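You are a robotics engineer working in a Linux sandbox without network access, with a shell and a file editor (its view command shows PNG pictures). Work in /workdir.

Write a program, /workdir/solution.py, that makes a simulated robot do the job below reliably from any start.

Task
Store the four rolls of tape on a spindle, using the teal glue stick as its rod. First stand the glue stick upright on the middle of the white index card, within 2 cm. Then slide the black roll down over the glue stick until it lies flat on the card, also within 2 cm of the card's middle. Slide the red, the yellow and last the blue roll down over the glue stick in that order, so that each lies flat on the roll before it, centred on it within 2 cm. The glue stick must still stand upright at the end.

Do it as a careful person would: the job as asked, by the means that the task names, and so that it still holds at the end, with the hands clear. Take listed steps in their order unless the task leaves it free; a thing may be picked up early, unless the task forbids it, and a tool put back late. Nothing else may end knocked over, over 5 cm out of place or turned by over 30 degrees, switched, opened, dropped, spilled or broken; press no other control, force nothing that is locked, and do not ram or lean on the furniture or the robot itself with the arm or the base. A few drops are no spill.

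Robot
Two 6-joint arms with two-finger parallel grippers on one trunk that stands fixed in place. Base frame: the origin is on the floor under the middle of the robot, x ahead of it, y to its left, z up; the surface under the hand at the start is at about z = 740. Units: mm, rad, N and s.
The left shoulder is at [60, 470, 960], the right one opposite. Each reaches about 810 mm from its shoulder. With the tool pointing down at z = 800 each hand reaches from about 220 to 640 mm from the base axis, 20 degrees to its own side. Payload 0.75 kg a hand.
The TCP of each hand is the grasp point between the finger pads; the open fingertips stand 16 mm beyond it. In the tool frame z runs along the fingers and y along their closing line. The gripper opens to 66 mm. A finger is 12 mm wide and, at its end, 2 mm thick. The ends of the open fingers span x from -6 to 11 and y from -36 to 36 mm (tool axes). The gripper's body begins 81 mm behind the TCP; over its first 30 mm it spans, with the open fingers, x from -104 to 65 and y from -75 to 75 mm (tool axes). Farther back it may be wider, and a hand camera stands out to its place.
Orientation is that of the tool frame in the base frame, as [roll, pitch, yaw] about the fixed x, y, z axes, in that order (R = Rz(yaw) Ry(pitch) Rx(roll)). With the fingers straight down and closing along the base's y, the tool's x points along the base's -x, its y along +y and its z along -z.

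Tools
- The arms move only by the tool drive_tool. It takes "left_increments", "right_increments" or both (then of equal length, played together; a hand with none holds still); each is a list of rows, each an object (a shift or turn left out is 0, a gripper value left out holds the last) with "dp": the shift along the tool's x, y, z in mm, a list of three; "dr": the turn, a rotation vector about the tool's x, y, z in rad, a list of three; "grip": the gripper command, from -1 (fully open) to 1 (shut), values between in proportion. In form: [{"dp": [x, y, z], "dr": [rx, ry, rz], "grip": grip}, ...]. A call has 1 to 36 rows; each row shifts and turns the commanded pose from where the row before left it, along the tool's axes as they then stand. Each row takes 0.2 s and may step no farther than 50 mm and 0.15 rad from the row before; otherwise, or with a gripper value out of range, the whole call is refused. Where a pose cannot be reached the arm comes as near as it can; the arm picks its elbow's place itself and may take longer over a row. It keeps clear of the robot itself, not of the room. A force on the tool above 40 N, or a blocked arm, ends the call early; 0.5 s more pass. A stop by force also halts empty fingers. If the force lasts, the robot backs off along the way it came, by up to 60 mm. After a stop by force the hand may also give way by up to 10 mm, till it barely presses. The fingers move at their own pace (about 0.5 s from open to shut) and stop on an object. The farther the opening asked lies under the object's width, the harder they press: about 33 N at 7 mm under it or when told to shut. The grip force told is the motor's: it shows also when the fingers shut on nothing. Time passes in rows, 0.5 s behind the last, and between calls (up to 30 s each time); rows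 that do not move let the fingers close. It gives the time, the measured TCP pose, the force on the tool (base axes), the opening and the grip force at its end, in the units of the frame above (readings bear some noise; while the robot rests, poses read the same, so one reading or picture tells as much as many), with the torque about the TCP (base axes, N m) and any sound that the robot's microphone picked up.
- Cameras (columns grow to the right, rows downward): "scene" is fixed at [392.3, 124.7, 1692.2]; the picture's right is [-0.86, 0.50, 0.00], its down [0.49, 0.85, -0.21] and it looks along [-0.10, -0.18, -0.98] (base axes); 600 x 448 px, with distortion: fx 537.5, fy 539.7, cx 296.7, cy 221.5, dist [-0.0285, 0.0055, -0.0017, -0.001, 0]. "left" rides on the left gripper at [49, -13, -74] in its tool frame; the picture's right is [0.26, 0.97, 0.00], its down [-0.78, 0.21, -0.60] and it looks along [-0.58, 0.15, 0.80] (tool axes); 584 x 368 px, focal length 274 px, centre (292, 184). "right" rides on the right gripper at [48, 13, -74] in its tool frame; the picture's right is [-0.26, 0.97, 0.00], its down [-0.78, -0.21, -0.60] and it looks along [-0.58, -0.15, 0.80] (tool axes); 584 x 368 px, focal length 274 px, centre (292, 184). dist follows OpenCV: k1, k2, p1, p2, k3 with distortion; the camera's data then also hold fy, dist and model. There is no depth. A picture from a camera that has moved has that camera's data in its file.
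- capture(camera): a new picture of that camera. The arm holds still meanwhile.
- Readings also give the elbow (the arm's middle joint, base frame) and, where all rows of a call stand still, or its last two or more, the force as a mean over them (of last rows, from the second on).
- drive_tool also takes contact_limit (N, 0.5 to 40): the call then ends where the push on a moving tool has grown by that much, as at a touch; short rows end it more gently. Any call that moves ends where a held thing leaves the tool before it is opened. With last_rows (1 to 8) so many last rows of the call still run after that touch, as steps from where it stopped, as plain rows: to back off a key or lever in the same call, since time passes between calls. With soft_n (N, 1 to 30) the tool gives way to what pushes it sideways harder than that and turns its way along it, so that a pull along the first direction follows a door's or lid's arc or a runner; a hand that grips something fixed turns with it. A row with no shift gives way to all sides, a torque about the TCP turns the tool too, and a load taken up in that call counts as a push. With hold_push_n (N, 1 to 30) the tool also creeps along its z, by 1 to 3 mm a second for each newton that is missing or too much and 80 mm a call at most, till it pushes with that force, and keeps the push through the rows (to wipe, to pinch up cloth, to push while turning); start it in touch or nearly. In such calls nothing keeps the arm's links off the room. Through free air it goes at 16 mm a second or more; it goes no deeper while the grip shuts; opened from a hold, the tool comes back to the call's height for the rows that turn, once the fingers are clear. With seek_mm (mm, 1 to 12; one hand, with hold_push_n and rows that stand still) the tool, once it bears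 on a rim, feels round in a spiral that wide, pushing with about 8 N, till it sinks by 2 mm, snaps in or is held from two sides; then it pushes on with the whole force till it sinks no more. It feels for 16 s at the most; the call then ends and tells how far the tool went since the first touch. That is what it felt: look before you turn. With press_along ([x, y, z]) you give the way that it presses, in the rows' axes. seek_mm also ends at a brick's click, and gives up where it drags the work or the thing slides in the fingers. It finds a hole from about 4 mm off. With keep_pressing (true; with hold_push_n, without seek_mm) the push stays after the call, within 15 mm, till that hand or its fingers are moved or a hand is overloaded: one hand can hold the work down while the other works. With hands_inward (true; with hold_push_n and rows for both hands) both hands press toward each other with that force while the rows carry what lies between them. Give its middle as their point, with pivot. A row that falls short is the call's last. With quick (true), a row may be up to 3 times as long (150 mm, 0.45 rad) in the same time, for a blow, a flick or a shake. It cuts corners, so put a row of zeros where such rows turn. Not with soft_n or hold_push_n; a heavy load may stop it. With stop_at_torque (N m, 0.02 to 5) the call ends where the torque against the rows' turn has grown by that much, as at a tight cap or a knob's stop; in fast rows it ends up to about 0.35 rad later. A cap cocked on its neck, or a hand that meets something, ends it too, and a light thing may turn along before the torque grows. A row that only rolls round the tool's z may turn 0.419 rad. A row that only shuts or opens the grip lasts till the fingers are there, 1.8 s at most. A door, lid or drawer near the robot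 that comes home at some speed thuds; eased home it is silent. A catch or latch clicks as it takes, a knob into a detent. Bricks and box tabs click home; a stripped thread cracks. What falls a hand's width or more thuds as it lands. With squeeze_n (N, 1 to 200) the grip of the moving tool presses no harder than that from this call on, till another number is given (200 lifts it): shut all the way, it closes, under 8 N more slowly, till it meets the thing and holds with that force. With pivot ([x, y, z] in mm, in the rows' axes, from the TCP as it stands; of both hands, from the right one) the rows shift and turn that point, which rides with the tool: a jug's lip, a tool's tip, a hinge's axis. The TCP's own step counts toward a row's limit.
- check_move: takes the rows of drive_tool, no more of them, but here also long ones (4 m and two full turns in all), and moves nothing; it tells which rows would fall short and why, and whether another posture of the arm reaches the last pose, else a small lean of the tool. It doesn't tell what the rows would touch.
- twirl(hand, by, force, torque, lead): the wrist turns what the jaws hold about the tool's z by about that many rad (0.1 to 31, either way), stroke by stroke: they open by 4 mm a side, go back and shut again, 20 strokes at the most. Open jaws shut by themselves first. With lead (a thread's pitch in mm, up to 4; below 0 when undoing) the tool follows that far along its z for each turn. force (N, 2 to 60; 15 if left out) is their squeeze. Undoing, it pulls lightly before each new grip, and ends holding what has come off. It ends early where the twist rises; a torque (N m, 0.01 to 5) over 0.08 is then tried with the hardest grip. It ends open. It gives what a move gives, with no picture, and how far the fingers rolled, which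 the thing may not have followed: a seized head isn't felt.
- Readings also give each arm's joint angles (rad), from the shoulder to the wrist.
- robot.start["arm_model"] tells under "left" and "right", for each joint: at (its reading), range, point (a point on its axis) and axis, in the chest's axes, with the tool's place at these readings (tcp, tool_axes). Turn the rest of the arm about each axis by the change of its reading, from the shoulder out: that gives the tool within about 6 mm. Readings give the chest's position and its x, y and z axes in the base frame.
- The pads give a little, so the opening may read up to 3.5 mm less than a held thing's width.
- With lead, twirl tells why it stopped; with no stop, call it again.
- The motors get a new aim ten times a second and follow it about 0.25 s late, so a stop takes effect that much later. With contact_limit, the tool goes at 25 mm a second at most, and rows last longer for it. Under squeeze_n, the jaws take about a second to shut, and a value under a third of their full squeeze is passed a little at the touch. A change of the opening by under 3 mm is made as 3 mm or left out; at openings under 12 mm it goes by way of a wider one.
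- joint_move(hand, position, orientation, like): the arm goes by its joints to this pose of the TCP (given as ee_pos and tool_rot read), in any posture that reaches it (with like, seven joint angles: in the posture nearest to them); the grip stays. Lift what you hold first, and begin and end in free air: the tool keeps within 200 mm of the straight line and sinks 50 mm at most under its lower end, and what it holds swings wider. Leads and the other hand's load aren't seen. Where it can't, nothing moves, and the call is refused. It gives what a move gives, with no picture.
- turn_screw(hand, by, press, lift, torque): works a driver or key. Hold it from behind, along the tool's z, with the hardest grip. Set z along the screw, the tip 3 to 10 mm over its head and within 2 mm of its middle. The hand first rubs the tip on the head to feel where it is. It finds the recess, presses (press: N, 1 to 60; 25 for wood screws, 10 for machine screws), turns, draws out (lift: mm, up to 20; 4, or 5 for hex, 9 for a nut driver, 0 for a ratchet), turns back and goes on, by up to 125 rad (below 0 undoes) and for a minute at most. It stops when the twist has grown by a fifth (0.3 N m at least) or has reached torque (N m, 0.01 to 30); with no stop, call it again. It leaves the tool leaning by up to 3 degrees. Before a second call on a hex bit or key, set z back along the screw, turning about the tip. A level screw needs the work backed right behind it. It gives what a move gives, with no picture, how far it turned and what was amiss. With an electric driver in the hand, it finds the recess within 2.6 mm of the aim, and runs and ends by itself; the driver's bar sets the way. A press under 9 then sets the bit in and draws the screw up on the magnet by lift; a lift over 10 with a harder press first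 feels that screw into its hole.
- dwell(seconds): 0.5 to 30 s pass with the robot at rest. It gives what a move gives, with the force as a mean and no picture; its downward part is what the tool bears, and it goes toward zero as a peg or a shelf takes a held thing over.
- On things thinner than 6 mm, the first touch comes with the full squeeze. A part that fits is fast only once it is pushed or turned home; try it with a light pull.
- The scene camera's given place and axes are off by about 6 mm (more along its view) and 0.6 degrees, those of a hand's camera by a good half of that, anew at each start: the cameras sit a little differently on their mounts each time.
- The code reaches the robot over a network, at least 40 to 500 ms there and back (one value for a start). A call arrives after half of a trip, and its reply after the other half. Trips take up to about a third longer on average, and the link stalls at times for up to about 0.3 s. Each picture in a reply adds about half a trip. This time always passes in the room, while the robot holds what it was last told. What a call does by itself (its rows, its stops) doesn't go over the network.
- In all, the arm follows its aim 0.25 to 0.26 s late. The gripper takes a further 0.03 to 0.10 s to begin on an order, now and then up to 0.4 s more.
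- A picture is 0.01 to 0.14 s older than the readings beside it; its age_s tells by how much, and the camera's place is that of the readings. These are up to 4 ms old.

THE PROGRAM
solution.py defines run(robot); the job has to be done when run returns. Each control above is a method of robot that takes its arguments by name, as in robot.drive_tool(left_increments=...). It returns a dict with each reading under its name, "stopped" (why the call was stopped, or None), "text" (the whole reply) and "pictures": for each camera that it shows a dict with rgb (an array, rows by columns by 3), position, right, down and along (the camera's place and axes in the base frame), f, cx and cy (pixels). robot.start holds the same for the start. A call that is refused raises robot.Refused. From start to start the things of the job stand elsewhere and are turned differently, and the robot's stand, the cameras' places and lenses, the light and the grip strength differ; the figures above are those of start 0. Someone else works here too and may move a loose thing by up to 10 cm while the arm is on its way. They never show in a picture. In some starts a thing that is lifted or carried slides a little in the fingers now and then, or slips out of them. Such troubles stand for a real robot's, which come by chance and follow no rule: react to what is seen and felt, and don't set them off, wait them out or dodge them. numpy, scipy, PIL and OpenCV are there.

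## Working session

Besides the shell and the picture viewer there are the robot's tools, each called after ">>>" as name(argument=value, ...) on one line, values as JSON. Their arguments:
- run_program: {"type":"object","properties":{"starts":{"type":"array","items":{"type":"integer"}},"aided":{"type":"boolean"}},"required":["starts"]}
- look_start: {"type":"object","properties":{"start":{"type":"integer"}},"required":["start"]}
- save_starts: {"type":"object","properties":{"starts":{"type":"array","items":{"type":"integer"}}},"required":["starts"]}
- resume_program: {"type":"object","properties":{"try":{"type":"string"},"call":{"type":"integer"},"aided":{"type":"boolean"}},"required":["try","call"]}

Start 0 reads:
time_s: 0.0
left_ee_pos: [327.0, 135.3, 1039.4]
left_tool_rot: [3.133, -0.009, 3.14]
left_ft_force: [-0.1, 0.1, -0.6]
left_moment: [-0.05, -0.06, 0.01]
left_grip_width: 66.0
left_grasp_force: 0.0
left_joint angles: [0.897, 0.246, 0.0, 1.318, 0.002, 1.592, 0.894]
left_elbow: [141.9, 368.1, 1236.9]
right_ee_pos: [369.3, -196.2, 1032.9]
right_tool_rot: [-3.136, -0.007, -3.14]
right_ft_force: [0.1, 0.0, -0.4]
right_moment: [-0.04, 0.06, 0.01]
right_grip_width: 66.0
right_grasp_force: 0.0
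right_joint angles: [0.724, 0.19, 0.0, 1.415, 0.002, 1.546, 0.723]
right_elbow: [145.9, -393.9, 1243.0]
chest position: [0.0, 0.2, 960.1]
chest axes: [[1.0, -0.0002, 0.0], [0.0002, 1.0, 0.0], [0.0, 0.0, 1.0]]
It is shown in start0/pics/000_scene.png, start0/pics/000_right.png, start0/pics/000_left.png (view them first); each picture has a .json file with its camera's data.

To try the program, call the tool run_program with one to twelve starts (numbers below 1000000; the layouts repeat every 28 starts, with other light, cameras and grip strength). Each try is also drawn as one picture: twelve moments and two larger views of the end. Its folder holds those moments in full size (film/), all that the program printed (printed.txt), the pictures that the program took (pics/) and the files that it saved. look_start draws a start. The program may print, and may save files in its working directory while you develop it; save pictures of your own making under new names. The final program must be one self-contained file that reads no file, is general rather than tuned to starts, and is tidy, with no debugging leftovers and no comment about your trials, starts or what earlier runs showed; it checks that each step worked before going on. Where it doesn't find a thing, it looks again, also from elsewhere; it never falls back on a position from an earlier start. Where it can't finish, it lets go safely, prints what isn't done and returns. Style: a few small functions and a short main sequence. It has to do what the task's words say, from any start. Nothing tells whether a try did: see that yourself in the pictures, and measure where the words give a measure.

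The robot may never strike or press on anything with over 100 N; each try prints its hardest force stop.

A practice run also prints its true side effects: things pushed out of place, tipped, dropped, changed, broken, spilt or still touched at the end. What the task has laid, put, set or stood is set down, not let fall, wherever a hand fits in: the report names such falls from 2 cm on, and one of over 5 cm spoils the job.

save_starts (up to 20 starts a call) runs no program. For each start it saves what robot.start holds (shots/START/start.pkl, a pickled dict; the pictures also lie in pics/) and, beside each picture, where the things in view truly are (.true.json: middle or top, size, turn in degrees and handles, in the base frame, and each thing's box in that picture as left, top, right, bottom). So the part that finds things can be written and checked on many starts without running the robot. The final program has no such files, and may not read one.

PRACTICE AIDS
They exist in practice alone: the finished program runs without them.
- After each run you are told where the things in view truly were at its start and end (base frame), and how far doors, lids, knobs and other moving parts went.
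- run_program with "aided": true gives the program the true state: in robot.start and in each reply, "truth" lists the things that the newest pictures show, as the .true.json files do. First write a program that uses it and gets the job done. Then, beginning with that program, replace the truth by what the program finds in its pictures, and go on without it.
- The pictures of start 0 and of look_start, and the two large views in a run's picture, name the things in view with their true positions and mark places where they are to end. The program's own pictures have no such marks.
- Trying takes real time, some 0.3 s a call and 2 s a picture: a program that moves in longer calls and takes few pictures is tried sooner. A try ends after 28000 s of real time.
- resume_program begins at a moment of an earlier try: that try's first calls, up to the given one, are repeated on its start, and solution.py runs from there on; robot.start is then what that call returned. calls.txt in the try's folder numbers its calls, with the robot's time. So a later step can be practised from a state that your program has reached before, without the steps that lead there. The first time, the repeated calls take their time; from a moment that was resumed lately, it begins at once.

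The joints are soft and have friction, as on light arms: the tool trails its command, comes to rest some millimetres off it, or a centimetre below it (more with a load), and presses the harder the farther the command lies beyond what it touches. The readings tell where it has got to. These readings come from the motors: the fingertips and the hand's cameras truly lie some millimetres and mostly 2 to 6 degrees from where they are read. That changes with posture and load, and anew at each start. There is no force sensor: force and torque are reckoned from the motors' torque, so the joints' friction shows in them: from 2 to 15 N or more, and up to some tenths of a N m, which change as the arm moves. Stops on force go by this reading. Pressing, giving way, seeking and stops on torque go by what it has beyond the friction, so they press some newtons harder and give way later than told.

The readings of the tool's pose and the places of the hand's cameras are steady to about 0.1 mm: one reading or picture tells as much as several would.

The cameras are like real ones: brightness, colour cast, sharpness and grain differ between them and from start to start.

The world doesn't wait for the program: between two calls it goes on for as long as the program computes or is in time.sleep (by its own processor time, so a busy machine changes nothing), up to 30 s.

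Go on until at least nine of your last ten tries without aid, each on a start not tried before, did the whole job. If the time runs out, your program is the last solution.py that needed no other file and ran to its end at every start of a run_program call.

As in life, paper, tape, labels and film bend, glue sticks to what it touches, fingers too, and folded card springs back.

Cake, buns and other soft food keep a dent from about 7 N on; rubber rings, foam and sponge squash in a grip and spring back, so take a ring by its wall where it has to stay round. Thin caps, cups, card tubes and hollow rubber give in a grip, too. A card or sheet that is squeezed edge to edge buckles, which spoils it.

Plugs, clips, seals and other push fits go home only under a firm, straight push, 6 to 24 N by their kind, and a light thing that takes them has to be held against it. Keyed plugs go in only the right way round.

```bash
cd /workdir; ls -laR . | head -50; for f in start0/pics/*.json; do echo $f; cat $f; echo; done; nproc; python3 -c "import cv2, scipy, numpy; print(cv2.__version__, scipy.__version__, numpy.__version__)"
```

```text
.:
total 16
drwxr-xr-x  4 agent agent 4096 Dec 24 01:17 .
drwxr-xr-x 22 root  root  4096 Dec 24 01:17 ..
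drwxr-xr-x  2 agent agent 4096 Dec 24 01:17 pics
drwxr-xr-x  3 agent agent 4096 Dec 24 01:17 start0

./pics:
total 8
drwxr-xr-x 2 agent agent 4096 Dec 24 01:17 .
drwxr-xr-x 4 agent agent 4096 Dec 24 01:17 ..

./start0:
total 12
drwxr-xr-x 3 agent agent 4096 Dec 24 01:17 .
drwxr-xr-x 4 agent agent 4096 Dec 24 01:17 ..
drwxr-xr-x 2 agent agent 4096 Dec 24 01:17 pics

./start0/pics:
total 996
drwxr-xr-x 2 agent agent   4096 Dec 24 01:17 .
drwxr-xr-x 3 agent agent   4096 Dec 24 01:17 ..
-rw-r--r-- 1 agent agent    194 Jan  1  1970 000_left.json
-rw-r--r-- 1 agent agent 290950 Jan  1  1970 000_left.png
-rw-r--r-- 1 agent agent    195 Jan  1  1970 000_right.json
-rw-r--r-- 1 agent agent 300451 Jan  1  1970 000_right.png
-rw-r--r-- 1 agent agent    274 Jan  1  1970 000_scene.json
-rw-r--r-- 1 agent agent 398917 Jan  1  1970 000_scene.png
start0/pics/000_left.json
{"position": [278.4, 122.0, 1112.6], "right": [-0.2552, 0.9669, 0.011], "down": [0.7803, 0.1991, 0.5929], "along": [0.5712, 0.1598, -0.8051], "f": 274.0, "cx": 292.0, "cy": 184.0, "age_s": 0.04}
start0/pics/000_right.json
{"position": [322.3, -183.7, 1107.5], "right": [0.2537, 0.9672, -0.007], "down": [0.78, -0.2004, 0.5928], "along": [0.572, -0.1558, -0.8053], "f": 274.0, "cx": 292.0, "cy": 184.0, "age_s": 0.038}
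start0/pics/000_scene.json
{"position": [392.3, 124.7, 1692.2], "right": [-0.8642, 0.5031, 0.0], "down": [0.4923, 0.8457, -0.2059], "along": [-0.1036, -0.178, -0.9786], "f": 537.5, "cx": 296.7, "cy": 221.5, "fy": 539.7, "dist": [-0.0285, 0.0055, -0.0017, -0.001, 0], "model": "radial", "age_s": 0.097}
2
4.12.0 1.16.1 2.3.5
```

View /workdir/start0/pics/000_scene.png

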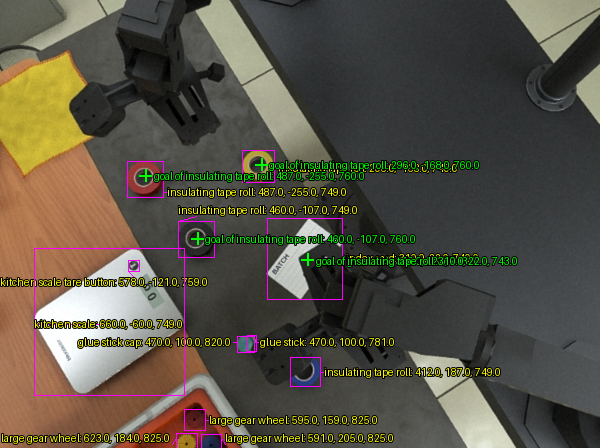

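View /workdir/start0/pics/000_right.png

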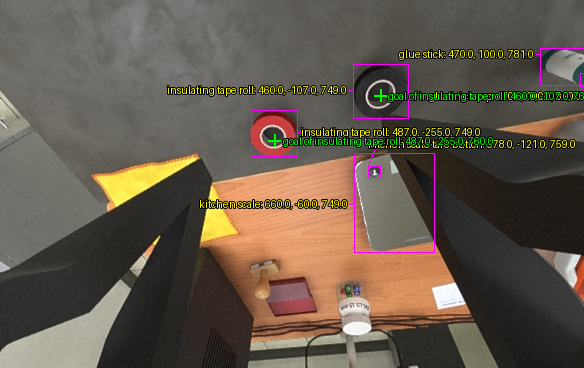

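View /workdir/start0/pics/000_left.png

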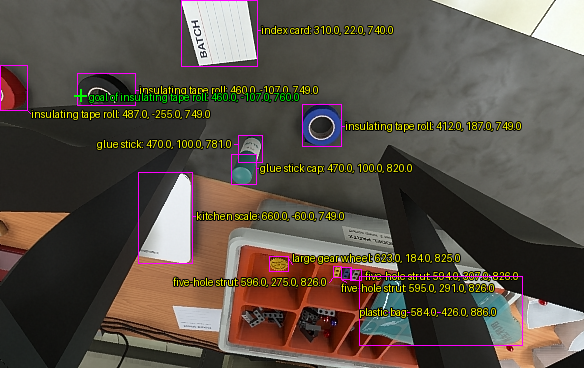

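>>> save_starts(starts=[0,1,2,3,4,5,6,7,8,9,10,11,12,13,14,15,16,17])

```text
shots/0: start.pkl, pics/000_scene.true.json, pics/000_right.true.json, pics/000_left.true.json
shots/1: start.pkl, pics/000_scene.true.json, pics/000_right.true.json, pics/000_left.true.json
shots/2: start.pkl, pics/000_scene.true.json, pics/000_right.true.json, pics/000_left.true.json
shots/3: start.pkl, pics/000_scene.true.json, pics/000_right.true.json, pics/000_left.true.json
shots/4: start.pkl, pics/000_scene.true.json, pics/000_right.true.json, pics/000_left.true.json
shots/5: start.pkl, pics/000_scene.true.json, pics/000_right.true.json, pics/000_left.true.json
shots/6: start.pkl, pics/000_scene.true.json, pics/000_right.true.json, pics/000_left.true.json
shots/7: start.pkl, pics/000_scene.true.json, pics/000_right.true.json, pics/000_left.true.json
shots/8: start.pkl, pics/000_scene.true.json, pics/000_right.true.json, pics/000_left.true.json
shots/9: start.pkl, pics/000_scene.true.json, pics/000_right.true.json, pics/000_left.true.json
shots/10: start.pkl, pics/000_scene.true.json, pics/000_right.true.json, pics/000_left.true.json
shots/11: start.pkl, pics/000_scene.true.json, pics/000_right.true.json, pics/000_left.true.json
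shots/12: start.pkl, pics/000_scene.true.json, pics/000_right.true.json, pics/000_left.true.json
shots/13: start.pkl, pics/000_scene.true.json, pics/000_right.true.json, pics/000_left.true.json
shots/14: start.pkl, pics/000_scene.true.json, pics/000_right.true.json, pics/000_left.true.json
shots/15: start.pkl, pics/000_scene.true.json, pics/000_right.true.json, pics/000_left.true.json
shots/16: start.pkl, pics/000_scene.true.json, pics/000_right.true.json, pics/000_left.true.json
shots/17: start.pkl, pics/000_scene.true.json, pics/000_right.true.json, pics/000_left.true.json
```

```bash
cd /workdir; ls shots/0 shots/0/pics; python3 -m json.tool --compact shots/0/pics/000_scene.true.json; python3 -c "
import pickle
s=pickle.load(open('shots/0/start.pkl','rb'))
for k,v in s.items():
    if k=='pictures':
        for c,p in v.items(): print(c,{a:(b if a!='rgb' else b.shape) for a,b in p.items()})
    else: print(k,repr(v))
"
```

```text
shots/0:
pics
start.pkl

shots/0/pics:
000_left.json
000_left.png
000_left.true.json
000_right.json
000_right.png
000_right.true.json
000_scene.json
000_scene.png
000_scene.true.json
{"time_s":0.0,"things":[{"name":"glue stick","centre":[470.0,100.0,781.0],"size":[25.0,24.0,82.0],"yaw":-90.0,"tilt":0,"foot_top_z":[740.0,822.0],"box":[247,335,256,351]},{"name":"index card","centre":[310.0,22.0,740.0],"size":[127.0,76.0,0.0],"yaw":-158.0,"tilt":0,"foot_top_z":[740.0,740.0],"box":[267,218,342,299]},{"name":"insulating tape roll","centre":[460.0,-107.0,749.0],"size":[63.0,63.0,19.0],"yaw":8.0,"tilt":0,"foot_top_z":[740.0,759.0],"box":[178,221,214,257]},{"name":"insulating tape roll","centre":[487.0,-255.0,749.0],"size":[63.0,63.0,19.0],"yaw":8.0,"tilt":0,"foot_top_z":[740.0,759.0],"box":[127,161,163,197]},{"name":"insulating tape roll","centre":[296.0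,-168.0,749.0],"size":[56.0,56.0,19.0],"yaw":-162.0,"tilt":0,"foot_top_z":[740.0,759.0],"box":[242,150,274,182]},{"name":"insulating tape roll","centre":[412.0,187.0,749.0],"size":[54.0,54.0,19.0],"yaw":-116.0,"tilt":0,"foot_top_z":[740.0,759.0],"box":[290,357,320,386]},{"name":"glue stick cap","centre":[470.0,100.0,820.0],"size":[25.0,25.0,34.0],"yaw":-90.0,"tilt":0,"foot_top_z":[802.0,837.0],"box":[237,336,254,352]},{"name":"large gear wheel","centre":[595.0,159.0,825.0],"size":[30.0,30.0,6.0],"yaw":-90.0,"tilt":0,"foot_top_z":[822.0,828.0],"box":[184,409,205,430]},{"name":"kitchen scale tare button","centre":[578.0,-121.0,759.0],"handles":[[578.0,-121.0,761.0]],"moves":"slides","axis":[0.0,0.0,-1.0],"now":-0.0,"shut_open":[0.0,2.0],"box":[128,260,139,271]},{"name":"large gear wheel","centre":[591.0,205.0,825.0],"size":[30.0,30.0,6.0],"yaw":-90.0,"tilt":0,"foot_top_z":[822.0,828.0],"box":[201,434,221,451]},{"name":"large gear wheel","centre":[623.0,184.0,825.0],"size":[30.0,30.0,6.0],"yaw":-90.0,"tilt":0,"foot_top_z":[822.0,828.0],"box":[176,433,197,451]},{"name":"five-hole strut","centre":[596.0,275.0,826.0],"size":[50.0,8.0,8.0],"yaw":10.0,"tilt":0,"foot_top_z":[822.0,830.0]},{"name":"five-hole strut","centre":[595.0,291.0,826.0],"size":[50.0,8.0,8.0],"yaw":7.0,"tilt":0,"foot_top_z":[822.0,830.0]},{"name":"five-hole strut","centre":[594.0,307.0,826.0],"size":[50.0,8.0,8.0],"yaw":4.0,"tilt":0,"foot_top_z":[822.0,830.0]},{"name":"plastic bag","centre":[584.0,426.0,886.0],"corners":[[664.0,325.0,890.0],[607.0,569.0,888.0],[561.0,531.0,886.0],[532.0,311.0,883.0]],"top_z":913.0},{"name":"kitchen scale","centre":[660.0,-60.0,749.0],"size":[170.0,220.0,18.0],"yaw":-86.0,"tilt":0,"foot_top_z":[740.0,758.0],"box":[34,248,184,395]}]}
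stopped None
text 'time_s: 0.0\nleft_ee_pos: [327.0, 135.3, 1039.4]\nleft_tool_rot: [3.133, -0.009, 3.14]\nleft_ft_force: [-0.1, 0.1, -0.6]\nleft_moment: [-0.05, -0.06, 0.01]\nleft_grip_width: 66.0\nleft_grasp_force: 0.0\nleft_joint angles: [0.897, 0.246, 0.0, 1.318, 0.002, 1.592, 0.894]\nleft_elbow: [141.9, 368.1, 1236.9]\nright_ee_pos: [369.3, -196.2, 1032.9]\nright_tool_rot: [-3.136, -0.007, -3.14]\nright_ft_force: [0.1, 0.0, -0.4]\nright_moment: [-0.04, 0.06, 0.01]\nright_grip_width: 66.0\nright_grasp_force: 0.0\nright_joint angles: [0.724, 0.19, 0.0, 1.415, 0.002, 1.546, 0.723]\nright_elbow: [145.9, -393.9, 1243.0]\nchest position: [0.0, 0.2, 960.1]\nchest axes: [[1.0, -0.0002, 0.0], [0.0002, 1.0, 0.0], [0.0, 0.0, 1.0]]'
time_s 0.0
left_ee_pos [327.0, 135.3, 1039.4]
left_tool_rot [3.133, -0.009, 3.14]
left_ft_force [-0.1, 0.1, -0.6]
left_moment [-0.05, -0.06, 0.01]
left_grip_width 66.0
left_grasp_force 0.0
left_joint angles [0.897, 0.246, 0.0, 1.318, 0.002, 1.592, 0.894]
left_elbow [141.9, 368.1, 1236.9]
right_ee_pos [369.3, -196.2, 1032.9]
right_tool_rot [-3.136, -0.007, -3.14]
right_ft_force [0.1, 0.0, -0.4]
right_moment [-0.04, 0.06, 0.01]
right_grip_width 66.0
right_grasp_force 0.0
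right_joint angles [0.724, 0.19, 0.0, 1.415, 0.002, 1.546, 0.723]
right_elbow [145.9, -393.9, 1243.0]
chest position [0.0, 0.2, 960.1]
chest axes [[1.0, -0.0002, 0.0], [0.0002, 1.0, 0.0], [0.0, 0.0, 1.0]]
scene {'position': array([ 392.3,  124.7, 1692.2]), 'right': array([-0.8642,  0.5031,  0.    ]), 'down': array([ 0.4923,  0.8457, -0.2059]), 'along': array([-0.1036, -0.178 , -0.9786]), 'f': 537.5, 'cx': 296.7, 'cy': 221.5, 'fy': 539.7, 'dist': array([-0.0285,  0.0055, -0.0017, -0.001 ,  0.    ]), 'model': 'radial', 'age_s': 0.097, 'rgb': (448, 600, 3)}
right {'position': array([ 322.3, -183.7, 1107.5]), 'right': array([ 0.2537,  0.9672, -0.007 ]), 'down': array([ 0.78  , -0.2004,  0.5928]), 'along': array([ 0.572 , -0.1558, -0.8053]), 'f': 274.0, 'cx': 292.0, 'cy': 184.0, 'age_s': 0.038, 'rgb': (368, 584, 3)}
left {'position': array([ 278.4,  122. , 1112.6]), 'right': array([-0.2552,  0.9669,  0.011 ]), 'down': array([0.7803, 0.1991, 0.5929]), 'along': array([ 0.5712,  0.1598, -0.8051]), 'f': 274.0, 'cx': 292.0, 'cy': 184.0, 'age_s': 0.04, 'rgb': (368, 584, 3)}
arm_model {'left': {'at': [0.89675, 0.24539, 0.0, 1.3172, 0.00157, 1.59209, 0.89431], 'range': [[-3.05433, 3.05433], [-1.81514, 1.22173], [0.0, 0.0], [0.03491, 3.10669], [-3.05433, 3.05433], [-1.8326, 2.19911], [-3.05433, 3.05433]], 'point': [[60.0, 470.0, -48.0], [60.0, 470.0, 0.0], [60.0, 470.0, 0.0], [141.5, 367.9, 276.6], [266.4, 211.7, 278.2], [328.8, 133.6, 279.0], [327.8, 134.5, 174.3]], 'axis': [[0.0, 0.0, -1.0], [0.7813, 0.6242, 0.0], [0.0, 0.0, 0.0], [0.7813, 0.6242, 0.0], [-0.6241, 0.7813, -0.0083], [0.7813, 0.6241, -0.0015], [0.0093, -0.0092, 0.9999]], 'slides': [False, False, False, False, False, False, False], 'tcp': [327.0, 135.4, 79.3], 'tool_axes': [[-1.0, 0.0016, 0.0085], [0.0017, 1.0, 0.0092],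 [-0.0085, 0.0092, -0.9999]]}, 'right': {'at': [0.72379, 0.19076, 0.0, 1.41546, 0.00122, 1.54584, 0.72169], 'range': [[-3.05433, 3.05433], [-1.81514, 1.22173], [0.0, 0.0], [0.03491, 3.10669], [-3.05433, 3.05433], [-1.8326, 2.19911], [-3.05433, 3.05433]], 'point': [[60.0, -470.0, -48.1], [60.0, -470.0, 0.0], [60.0, -470.0, 0.0], [146.4, -393.6, 283.3], [296.2, -261.2, 276.2], [371.0, -195.1, 272.7], [370.1, -195.7, 168.0]], 'axis': [[0.0, 0.0, 1.0], [-0.6623, 0.7493, 0.0], [0.0, 0.0, 0.0], [-0.6623, 0.7493, 0.0], [0.7488, 0.6619, -0.0353], [-0.6622, 0.7493, 0.0013], [-0.0086, -0.0059, -0.9999]], 'slides': [False, False, False, False, False, False, False], 'tcp': [369.4, -196.2, 73.0], 'tool_axes': [[-1.0, -0.0013, 0.0078], [-0.0013, 1.0, -0.0059], [-0.0078, -0.0059, -1.0]]}}
```

```bash
cd /workdir; cat > summ.py <<'E'
import json,pickle,sys,numpy as np
from PIL import Image
ids=[int(a) for a in sys.argv[1:]]
for i in ids:
    s=pickle.load(open(f'shots/{i}/start.pkl','rb'))
    seen={}
    for c in ['scene','left','right']:
        for t in json.load(open(f'shots/{i}/pics/000_{c}.true.json'))['things']:
            seen[(t['name'],tuple(t['centre']))]=t
    print('==',i,s['left_ee_pos'],s['right_ee_pos'],s['chest position'],s['chest axes'][0],s['pictures']['scene']['position'],s['pictures']['scene']['f'],s['pictures']['left']['f'],s['pictures']['scene']['rgb'].shape)
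    for (n,c),t in seen.items():
        if any(k in n for k in ['glue','card','tape']): print('   ',n,c,t.get('size'),t.get('yaw'),t.get('tilt'),t.get('foot_top_z'))
    print('    other:',sorted(set(n for n,c in seen if not any(k in n for k in ['glue','card','tape']))))
for k in range(0,len(ids),6):
    W=Image.new('RGB',(1800,900))
    for j,i in enumerate(ids[k:k+6]):
        W.paste(Image.fromarray(pickle.load(open(f'shots/{i}/start.pkl','rb'))['pictures']['scene']['rgb']),((j%3)*600,(j//3)*450))
    W.save(f'pics/m{k//6}.png')
E
python3 summ.py $(seq 0 17)
```

```text
== 0 [327.0, 135.3, 1039.4] [369.3, -196.2, 1032.9] [0.0, 0.2, 960.1] [1.0, -0.0002, 0.0] [ 392.3  124.7 1692.2] 537.5 274.0 (448, 600, 3)
    glue stick (470.0, 100.0, 781.0) [25.0, 24.0, 82.0] -90.0 0 [740.0, 822.0]
    index card (310.0, 22.0, 740.0) [127.0, 76.0, 0.0] -158.0 0 [740.0, 740.0]
    insulating tape roll (460.0, -107.0, 749.0) [63.0, 63.0, 19.0] 8.0 0 [740.0, 759.0]
    insulating tape roll (487.0, -255.0, 749.0) [63.0, 63.0, 19.0] 8.0 0 [740.0, 759.0]
    insulating tape roll (296.0, -168.0, 749.0) [56.0, 56.0, 19.0] -162.0 0 [740.0, 759.0]
    insulating tape roll (412.0, 187.0, 749.0) [54.0, 54.0, 19.0] -116.0 0 [740.0, 759.0]
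    glue stick cap (470.0, 100.0, 820.0) [25.0, 25.0, 34.0] -90.0 0 [802.0, 837.0]
    other: ['five-hole strut', 'kitchen scale', 'kitchen scale tare button', 'large gear wheel', 'plastic bag']
== 1 [415.0, 46.2, 932.6] [340.2, -311.0, 940.5] [0.1, -0.1, 960.0] [1.0, -0.0002, 0.0] [  51.5 -162.  1707.3] 494.3 274.0 (448, 600, 3)
    glue stick (420.0, 50.0, 781.0) [25.0, 24.0, 82.0] -90.0 0 [740.0, 822.0]
    index card (293.0, -60.0, 740.0) [127.0, 76.0, 0.0] 160.0 0 [740.0, 740.0]
    insulating tape roll (438.0, -159.0, 749.0) [63.0, 63.0, 19.0] 136.0 0 [740.0, 759.0]
    insulating tape roll (415.0, -336.0, 749.0) [63.0, 63.0, 19.0] -20.0 0 [740.0, 759.0]
    insulating tape roll (296.0, -282.0, 749.0) [56.0, 56.0, 19.0] 110.0 0 [740.0, 759.0]
    insulating tape roll (368.0, 213.0, 749.0) [54.0, 54.0, 19.0] 125.0 0 [740.0, 759.0]
    glue stick cap (420.0, 50.0, 820.0) [25.0, 25.0, 34.0] -90.0 0 [802.0, 837.0]
    other: ['bent strut', 'five-hole strut', 'four-hole strut', 'kitchen scale', 'kitchen scale tare button', 'large gear wheel']
== 2 [412.0, 69.1, 928.2] [424.5, -334.7, 938.9] [0.1, -0.0, 960.0] [1.0, -0.0002, 0.0] [ 146.7 -132.5 2087.1] 581.1 274.0 (448, 600, 3)
    glue stick (420.0, 50.0, 781.0) [25.0, 24.0, 82.0] -90.0 0 [740.0, 822.0]
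    index card (295.0, -71.0, 740.0) [127.0, 76.0, 0.0] -36.0 0 [740.0, 740.0]
    insulating tape roll (415.0, -233.0, 749.0) [63.0, 63.0, 19.0] -145.0 0 [740.0, 759.0]
    insulating tape roll (439.0, -352.0, 749.0) [63.0, 63.0, 19.0] 6.0 0 [740.0, 759.0]
    insulating tape roll (301.0, -253.0, 749.0) [56.0, 56.0, 19.0] 168.0 0 [740.0, 759.0]
    insulating tape roll (303.0, 170.0, 749.0) [54.0, 54.0, 19.0] 123.0 0 [740.0, 759.0]
    glue stick cap (420.0, 50.0, 820.0) [25.0, 25.0, 34.0] -90.0 0 [802.0, 837.0]
    other: ['bent strut', 'five-hole strut', 'four-hole strut', 'kitchen scale tare button', 'large gear wheel', 'square axle']
== 3 [406.4, 97.5, 957.6] [393.6, -277.3, 1015.8] [0.0, -0.0, 960.0] [1.0, -0.0002, 0.0] [ 267.7 -121.8 1702.6] 390.9 274.0 (448, 600, 3)
    glue stick (370.0, 50.0, 781.0) [25.0, 24.0, 82.0] -90.0 0 [740.0, 822.0]
    index card (254.0, -98.0, 740.0) [127.0, 76.0, 0.0] -77.0 0 [740.0, 740.0]
    insulating tape roll (355.0, -141.0, 749.0) [63.0, 63.0, 19.0] 134.0 0 [740.0, 759.0]
    insulating tape roll (338.0, -281.0, 749.0) [63.0, 63.0, 19.0] 163.0 0 [740.0, 759.0]
    insulating tape roll (242.0, -222.0, 749.0) [56.0, 56.0, 19.0] 156.0 0 [740.0, 759.0]
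    insulating tape roll (302.0, 209.0, 749.0) [54.0, 54.0, 19.0] 15.0 0 [740.0, 759.0]
    glue stick cap (370.0, 50.0, 820.0) [25.0, 25.0, 34.0] -90.0 0 [802.0, 837.0]
    other: ['bent strut', 'four-hole strut', 'large gear wheel', 'square axle', 'three-hole strut']
== 4 [342.7, 91.6, 1036.9] [380.8, -171.9, 990.7] [0.2, -0.0, 959.9] [1.0, -0.0002, 0.0] [ 657.6   34.1 1674.5] 544.4 274.0 (448, 600, 3)
    glue stick (470.0, 100.0, 781.0) [25.0, 24.0, 82.0] -90.0 0 [740.0, 822.0]
    index card (338.0, 53.0, 740.0) [127.0, 76.0, 0.0] -65.0 0 [740.0, 740.0]
    insulating tape roll (483.0, -84.0, 749.0) [63.0, 63.0, 19.0] 65.0 0 [740.0, 759.0]
    insulating tape roll (551.0, -309.0, 749.0) [63.0, 63.0, 19.0] 116.0 0 [740.0, 759.0]
    insulating tape roll (404.0, -176.0, 749.0) [56.0, 56.0, 19.0] -76.0 0 [740.0, 759.0]
    insulating tape roll (450.0, 173.0, 749.0) [54.0, 54.0, 19.0] 158.0 0 [740.0, 759.0]
    glue stick cap (470.0, 100.0, 820.0) [25.0, 25.0, 34.0] -90.0 0 [802.0, 837.0]
    other: ['five-hole strut', 'kitchen scale', 'kitchen scale tare button', 'large gear wheel', 'plastic bag']
== 5 [380.7, 173.3, 985.4] [332.8, -122.3, 1032.9] [0.1, -0.2, 960.1] [1.0, 0.0, 0.0] [ 491.3  -42.3 1673.7] 420.5 274.0 (448, 600, 3)
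    glue stick (470.0, 150.0, 781.0) [25.0, 24.0, 82.0] -90.0 0 [740.0, 822.0]
    index card (302.0, 17.0, 740.0) [127.0, 76.0, 0.0] 15.0 0 [740.0, 740.0]
    insulating tape roll (484.0, -8.0, 749.0) [63.0, 63.0, 19.0] -158.0 0 [740.0, 759.0]
    insulating tape roll (495.0, -158.0, 749.0) [63.0, 63.0, 19.0] 86.0 0 [740.0, 759.0]
    insulating tape roll (382.0, -100.0, 749.0) [56.0, 56.0, 19.0] 27.0 0 [740.0, 759.0]
    insulating tape roll (401.0, 250.0, 749.0) [54.0, 54.0, 19.0] -1.0 0 [740.0, 759.0]
    glue stick cap (470.0, 150.0, 820.0) [25.0, 25.0, 34.0] -90.0 0 [802.0, 837.0]
    other: ['five-hole strut', 'four-hole strut', 'kitchen scale tare button', 'large gear wheel', 'three-hole strut']
== 6 [322.7, 146.2, 1017.0] [396.6, -132.7, 968.4] [0.0, 0.0, 960.2] [1.0, 0.0, 0.0] [ 466.8  165.7 1691.4] 537.6 274.0 (448, 600, 3)
    glue stick (420.0, 150.0, 781.0) [25.0, 24.0, 82.0] -90.0 0 [740.0, 822.0]
    index card (322.0, 97.0, 740.0) [127.0, 76.0, 0.0] 20.0 0 [740.0, 740.0]
    insulating tape roll (363.0, -50.0, 749.0) [63.0, 63.0, 19.0] -24.0 0 [740.0, 759.0]
    insulating tape roll (533.0, -205.0, 749.0) [63.0, 63.0, 19.0] 153.0 0 [740.0, 759.0]
    insulating tape roll (239.0, -149.0, 749.0) [56.0, 56.0, 19.0] 38.0 0 [740.0, 759.0]
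    insulating tape roll (347.0, 212.0, 749.0) [54.0, 54.0, 19.0] -156.0 0 [740.0, 759.0]
    glue stick cap (420.0, 150.0, 820.0) [25.0, 25.0, 34.0] -90.0 0 [802.0, 837.0]
    other: ['dust cloth', 'five-hole strut', 'kitchen scale', 'kitchen scale tare button', 'large gear wheel']
== 7 [381.9, 170.8, 971.8] [395.6, -134.0, 947.7] [-0.2, -0.1, 959.8] [1.0, -0.0002, 0.0] [  92.5 -202.4 1672.7] 493.4 274.0 (448, 600, 3)
    glue stick (420.0, 150.0, 781.0) [25.0, 24.0, 82.0] -90.0 0 [740.0, 822.0]
    index card (296.0, 72.0, 740.0) [127.0, 76.0, 0.0] 91.0 0 [740.0, 740.0]
    insulating tape roll (442.0, -31.0, 749.0) [63.0, 63.0, 19.0] -94.0 0 [740.0, 759.0]
    insulating tape roll (404.0, -249.0, 749.0) [63.0, 63.0, 19.0] -46.0 0 [740.0, 759.0]
    insulating tape roll (285.0, -65.0, 749.0) [56.0, 56.0, 19.0] 138.0 0 [740.0, 759.0]
    insulating tape roll (279.0, 237.0, 749.0) [54.0, 54.0, 19.0] -169.0 0 [740.0, 759.0]
    glue stick cap (420.0, 150.0, 820.0) [25.0, 25.0, 34.0] -90.0 0 [802.0, 837.0]
    other: ['bent strut', 'five-hole strut', 'kitchen scale', 'kitchen scale tare button', 'large gear wheel', 'square axle']
== 8 [342.2, 90.1, 968.0] [323.3, -143.3, 1038.9] [-0.0, -0.1, 959.7] [1.0, -0.0002, 0.0] [ 367.2 -294.6 2063.7] 580.4 274.0 (448, 600, 3)
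    glue stick (420.0, 100.0, 781.0) [25.0, 24.0, 82.0] -90.0 0 [740.0, 822.0]
    index card (310.0, 50.0, 740.0) [127.0, 76.0, 0.0] 0.0 0 [740.0, 740.0]
    insulating tape roll (422.0, -113.0, 749.0) [63.0, 63.0, 19.0] -50.0 0 [740.0, 759.0]
    insulating tape roll (508.0, -303.0, 749.0) [63.0, 63.0, 19.0] -36.0 0 [740.0, 759.0]
    insulating tape roll (251.0, -227.0, 749.0) [56.0, 56.0, 19.0] -37.0 0 [740.0, 759.0]
    insulating tape roll (391.0, 169.0, 749.0) [54.0, 54.0, 19.0] -36.0 0 [740.0, 759.0]
    glue stick cap (420.0, 100.0, 820.0) [25.0, 25.0, 34.0] -90.0 0 [802.0, 837.0]
    other: ['five-hole strut', 'kitchen scale tare button', 'large gear wheel', 'square axle', 'three-hole strut']
== 9 [350.7, 44.9, 988.5] [367.0, -200.6, 994.6] [-0.0, 0.0, 960.0] [1.0, -0.0002, 0.0] [ 363.2   60.8 1695.9] 521.7 274.0 (448, 600, 3)
    glue stick (420.0, 100.0, 781.0) [25.0, 24.0, 82.0] -90.0 0 [740.0, 822.0]
    index card (399.0, -32.0, 740.0) [127.0, 76.0, 0.0] 12.0 0 [740.0, 740.0]
    insulating tape roll (399.0, -133.0, 749.0) [63.0, 63.0, 19.0] 78.0 0 [740.0, 759.0]
    insulating tape roll (484.0, -268.0, 749.0) [63.0, 63.0, 19.0] 52.0 0 [740.0, 759.0]
    insulating tape roll (311.0, -164.0, 749.0) [56.0, 56.0, 19.0] -81.0 0 [740.0, 759.0]
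    insulating tape roll (257.0, 42.0, 749.0) [54.0, 54.0, 19.0] -24.0 0 [740.0, 759.0]
    glue stick cap (420.0, 100.0, 820.0) [25.0, 25.0, 34.0] -90.0 0 [802.0, 837.0]
    other: ['bent strut', 'dust cloth', 'four-hole strut', 'kitchen scale', 'kitchen scale tare button', 'large gear wheel']
== 10 [288.9, 27.4, 1038.4] [449.0, -377.5, 990.4] [-0.1, -0.1, 960.1] [1.0, 0.0, 0.0] [ 463.1  -85.4 1671.8] 565.2 274.0 (448, 600, 3)
    glue stick (420.0, 50.0, 781.0) [25.0, 24.0, 82.0] -90.0 0 [740.0, 822.0]
    index card (406.0, -42.0, 740.0) [127.0, 76.0, 0.0] -180.0 0 [740.0, 740.0]
    insulating tape roll (434.0, -142.0, 749.0) [63.0, 63.0, 19.0] 98.0 0 [740.0, 759.0]
    insulating tape roll (337.0, -381.0, 749.0) [63.0, 63.0, 19.0] -135.0 0 [740.0, 759.0]
    insulating tape roll (256.0, -177.0, 749.0) [56.0, 56.0, 19.0] -29.0 0 [740.0, 759.0]
    insulating tape roll (290.0, 49.0, 749.0) [54.0, 54.0, 19.0] 85.0 0 [740.0, 759.0]
    glue stick cap (420.0, 50.0, 820.0) [25.0, 25.0, 34.0] -90.0 0 [802.0, 837.0]
    other: ['desktop computer', 'dust cloth', 'five-hole strut', 'kitchen scale', 'kitchen scale tare button', 'large gear wheel', 'rubber stamp']
== 11 [326.8, 135.7, 1017.3] [321.3, -148.6, 1023.5] [0.0, 0.1, 960.0] [1.0, 0.0, 0.0] [  43.   119.7 1625.4] 485.1 274.0 (448, 600, 3)
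    glue stick (420.0, 150.0, 781.0) [25.0, 24.0, 82.0] -90.0 0 [740.0, 822.0]
    index card (266.0, 29.0, 740.0) [127.0, 76.0, 0.0] 25.0 0 [740.0, 740.0]
    insulating tape roll (419.0, -70.0, 749.0) [63.0, 63.0, 19.0] 163.0 0 [740.0, 759.0]
    insulating tape roll (379.0, -187.0, 749.0) [63.0, 63.0, 19.0] 4.0 0 [740.0, 759.0]
    insulating tape roll (311.0, -99.0, 749.0) [56.0, 56.0, 19.0] -124.0 0 [740.0, 759.0]
    insulating tape roll (235.0, 163.0, 749.0) [54.0, 54.0, 19.0] 37.0 0 [740.0, 759.0]
    glue stick cap (420.0, 150.0, 820.0) [25.0, 25.0, 34.0] -90.0 0 [802.0, 837.0]
    other: ['five-hole strut', 'joining pin', 'kitchen scale tare button', 'large gear wheel', 'square axle']
== 12 [337.3, 107.1, 1015.9] [378.0, -178.7, 1004.1] [0.2, 0.1, 960.1] [1.0, -0.0002, 0.0] [ 328.2 -288.2 1687.1] 488.8 274.0 (448, 600, 3)
    glue stick (420.0, 150.0, 781.0) [25.0, 24.0, 82.0] -90.0 0 [740.0, 822.0]
    index card (296.0, 0.0, 740.0) [127.0, 76.0, 0.0] 84.0 0 [740.0, 740.0]
    insulating tape roll (442.0, 1.0, 749.0) [63.0, 63.0, 19.0] 171.0 0 [740.0, 759.0]
    insulating tape roll (514.0, -265.0, 749.0) [63.0, 63.0, 19.0] -105.0 0 [740.0, 759.0]
    insulating tape roll (351.0, -250.0, 749.0) [56.0, 56.0, 19.0] -73.0 0 [740.0, 759.0]
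    insulating tape roll (347.0, 156.0, 749.0) [54.0, 54.0, 19.0] 99.0 0 [740.0, 759.0]
    glue stick cap (420.0, 150.0, 820.0) [25.0, 25.0, 34.0] -90.0 0 [802.0, 837.0]
    other: ['dust cloth', 'five-hole strut', 'kitchen scale', 'large gear wheel', 'square axle']
== 13 [346.9, 71.7, 974.0] [432.2, -292.8, 983.8] [0.0, 0.1, 959.9] [1.0, -0.0002, 0.0] [  19.3   40.9 1635.5] 556.3 274.0 (448, 600, 3)
    glue stick (420.0, 100.0, 781.0) [25.0, 24.0, 82.0] -90.0 0 [740.0, 822.0]
    index card (291.0, -55.0, 740.0) [127.0, 76.0, 0.0] 115.0 0 [740.0, 740.0]
    insulating tape roll (427.0, -43.0, 749.0) [63.0, 63.0, 19.0] 173.0 0 [740.0, 759.0]
    insulating tape roll (460.0, -259.0, 749.0) [63.0, 63.0, 19.0] 103.0 0 [740.0, 759.0]
    insulating tape roll (356.0, -215.0, 749.0) [56.0, 56.0, 19.0] 70.0 0 [740.0, 759.0]
    insulating tape roll (359.0, 83.0, 749.0) [54.0, 54.0, 19.0] 178.0 0 [740.0, 759.0]
    glue stick cap (420.0, 100.0, 820.0) [25.0, 25.0, 34.0] -90.0 0 [802.0, 837.0]
    other: ['dust cloth', 'five-hole strut', 'four-hole strut', 'kitchen scale', 'kitchen scale tare button', 'large gear wheel', 'square axle']
== 14 [412.4, 66.9, 941.0] [452.9, -345.2, 939.5] [0.1, -0.0, 960.0] [1.0, -0.0002, 0.0] [ 133.2 -277.8 1672.8] 465.9 274.0 (448, 600, 3)
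    glue stick (420.0, 100.0, 781.0) [25.0, 24.0, 82.0] -90.0 0 [740.0, 822.0]
    index card (397.0, -5.0, 740.0) [127.0, 76.0, 0.0] 169.0 0 [740.0, 740.0]
    insulating tape roll (418.0, -117.0, 749.0) [63.0, 63.0, 19.0] 169.0 0 [740.0, 759.0]
    insulating tape roll (364.0, -333.0, 749.0) [63.0, 63.0, 19.0] 90.0 0 [740.0, 759.0]
    insulating tape roll (229.0, -265.0, 749.0) [56.0, 56.0, 19.0] 39.0 0 [740.0, 759.0]
    insulating tape roll (328.0, 190.0, 749.0) [54.0, 54.0, 19.0] 3.0 0 [740.0, 759.0]
    glue stick cap (420.0, 100.0, 820.0) [25.0, 25.0, 34.0] -90.0 0 [802.0, 837.0]
    other: ['dust cloth', 'five-hole strut', 'kitchen scale', 'kitchen scale tare button', 'large gear wheel']
== 15 [340.2, 97.5, 998.7] [473.7, -282.9, 947.1] [0.1, -0.0, 960.0] [1.0, -0.0002, 0.0] [ 114.4 -229.6 1679.2] 581.1 274.0 (448, 600, 3)
    glue stick (420.0, 50.0, 781.0) [25.0, 24.0, 82.0] -90.0 0 [740.0, 822.0]
    index card (310.0, -42.0, 740.0) [127.0, 76.0, 0.0] -93.0 0 [740.0, 740.0]
    insulating tape roll (433.0, -151.0, 749.0) [63.0, 63.0, 19.0] -123.0 0 [740.0, 759.0]
    insulating tape roll (441.0, -283.0, 749.0) [63.0, 63.0, 19.0] 165.0 0 [740.0, 759.0]
    insulating tape roll (260.0, -173.0, 749.0) [56.0, 56.0, 19.0] 74.0 0 [740.0, 759.0]
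    insulating tape roll (297.0, 172.0, 749.0) [54.0, 54.0, 19.0] 170.0 0 [740.0, 759.0]
    glue stick cap (420.0, 50.0, 820.0) [25.0, 25.0, 34.0] -90.0 0 [802.0, 837.0]
    other: ['dust cloth', 'five-hole strut', 'kitchen scale', 'kitchen scale tare button', 'large gear wheel']
== 16 [371.2, 191.2, 966.6] [377.6, -179.8, 1002.2] [-0.1, 0.1, 960.1] [1.0, -0.0002, 0.0] [ 453.3   78.7 1714.3] 517.6 274.0 (448, 600, 3)
    glue stick (420.0, 150.0, 781.0) [25.0, 24.0, 82.0] -90.0 0 [740.0, 822.0]
    index card (270.0, 94.0, 740.0) [127.0, 76.0, 0.0] -14.0 0 [740.0, 740.0]
    insulating tape roll (370.0, -37.0, 749.0) [63.0, 63.0, 19.0] -8.0 0 [740.0, 759.0]
    insulating tape roll (531.0, -236.0, 749.0) [63.0, 63.0, 19.0] -55.0 0 [740.0, 759.0]
    insulating tape roll (348.0, -163.0, 749.0) [56.0, 56.0, 19.0] 26.0 0 [740.0, 759.0]
    insulating tape roll (289.0, 179.0, 749.0) [54.0, 54.0, 19.0] -82.0 0 [740.0, 759.0]
    glue stick cap (420.0, 150.0, 820.0) [25.0, 25.0, 34.0] -90.0 0 [802.0, 837.0]
    other: ['bent strut', 'five-hole strut', 'kitchen scale tare button', 'large gear wheel', 'plastic bag']
== 17 [375.2, 184.5, 933.1] [328.1, -132.9, 1002.2] [0.1, 0.1, 960.0] [1.0, 0.0, 0.0] [ 340.3  266.1 1694.8] 441.5 274.0 (448, 600, 3)
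    glue stick (470.0, 100.0, 781.0) [25.0, 24.0, 82.0] -90.0 0 [740.0, 822.0]
    index card (335.0, 37.0, 740.0) [127.0, 76.0, 0.0] 83.0 0 [740.0, 740.0]
    insulating tape roll (486.0, -111.0, 749.0) [63.0, 63.0, 19.0] 89.0 0 [740.0, 759.0]
    insulating tape roll (465.0, -282.0, 749.0) [63.0, 63.0, 19.0] 24.0 0 [740.0, 759.0]
    insulating tape roll (325.0, -163.0, 749.0) [56.0, 56.0, 19.0] -2.0 0 [740.0, 759.0]
    insulating tape roll (442.0, 267.0, 749.0) [54.0, 54.0, 19.0] 134.0 0 [740.0, 759.0]
    glue stick cap (470.0, 100.0, 820.0) [25.0, 25.0, 34.0] -90.0 0 [802.0, 837.0]
    other: ['five-hole strut', 'kitchen scale tare button', 'large gear wheel', 'plastic bag', 'square axle']
```

View /workdir/pics/m0.png

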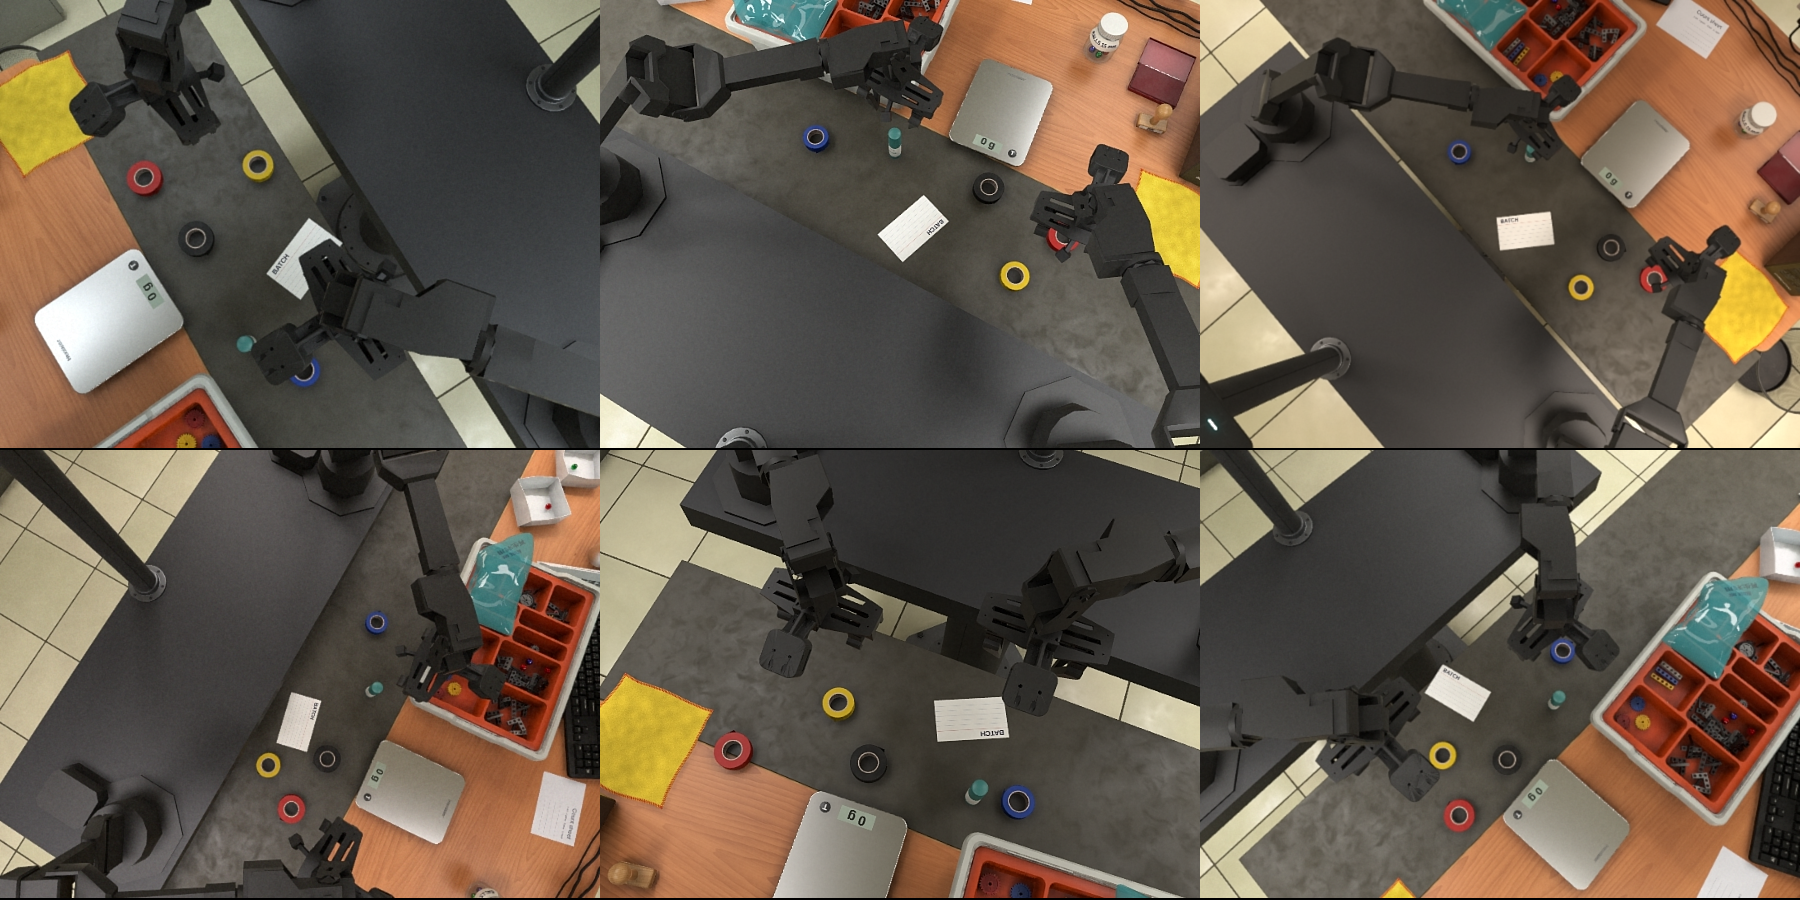

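View /workdir/pics/m1.png

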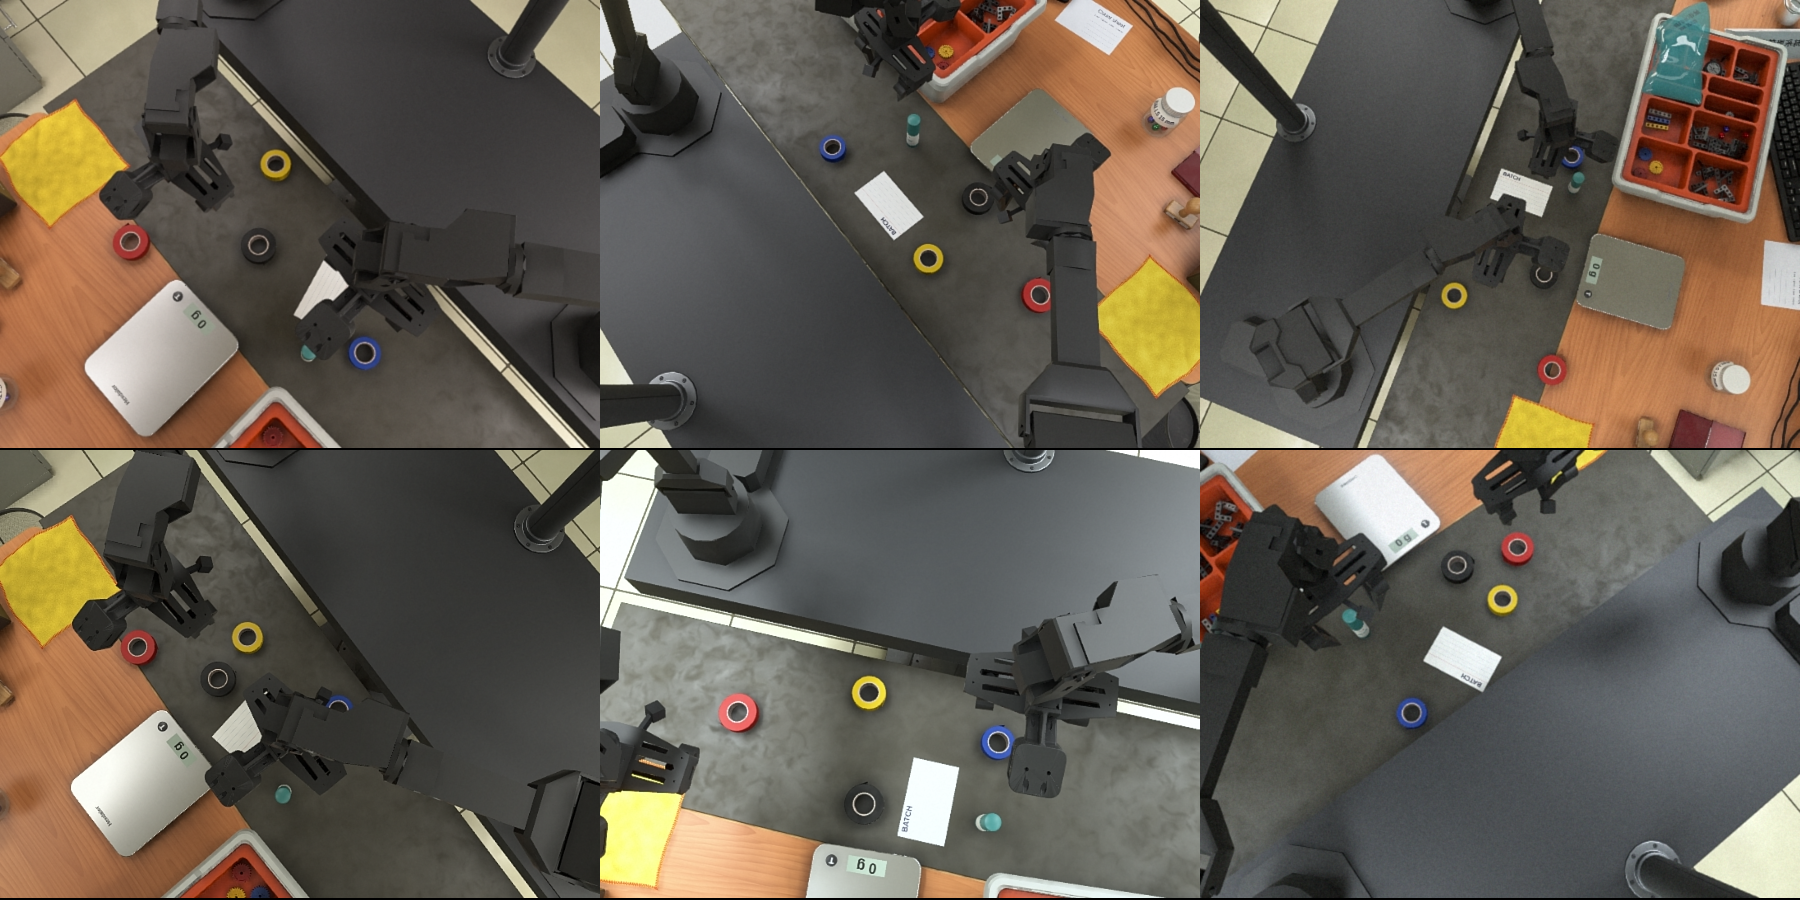

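```bash
cd /workdir; python3 -c "
import pickle
from PIL import Image
W=Image.new('RGB',(584*3,368*4))
for j,i in enumerate([1,2,7,14,17,15]):
    s=pickle.load(open(f'shots/{i}/start.pkl','rb'))
    for k,c in enumerate(['left','right']):
        W.paste(Image.fromarray(s['pictures'][c]['rgb']),((j%3)*584,((j//3)*2+k)*368))
W.save('pics/h.png')
"
```

```text
(no output)
```

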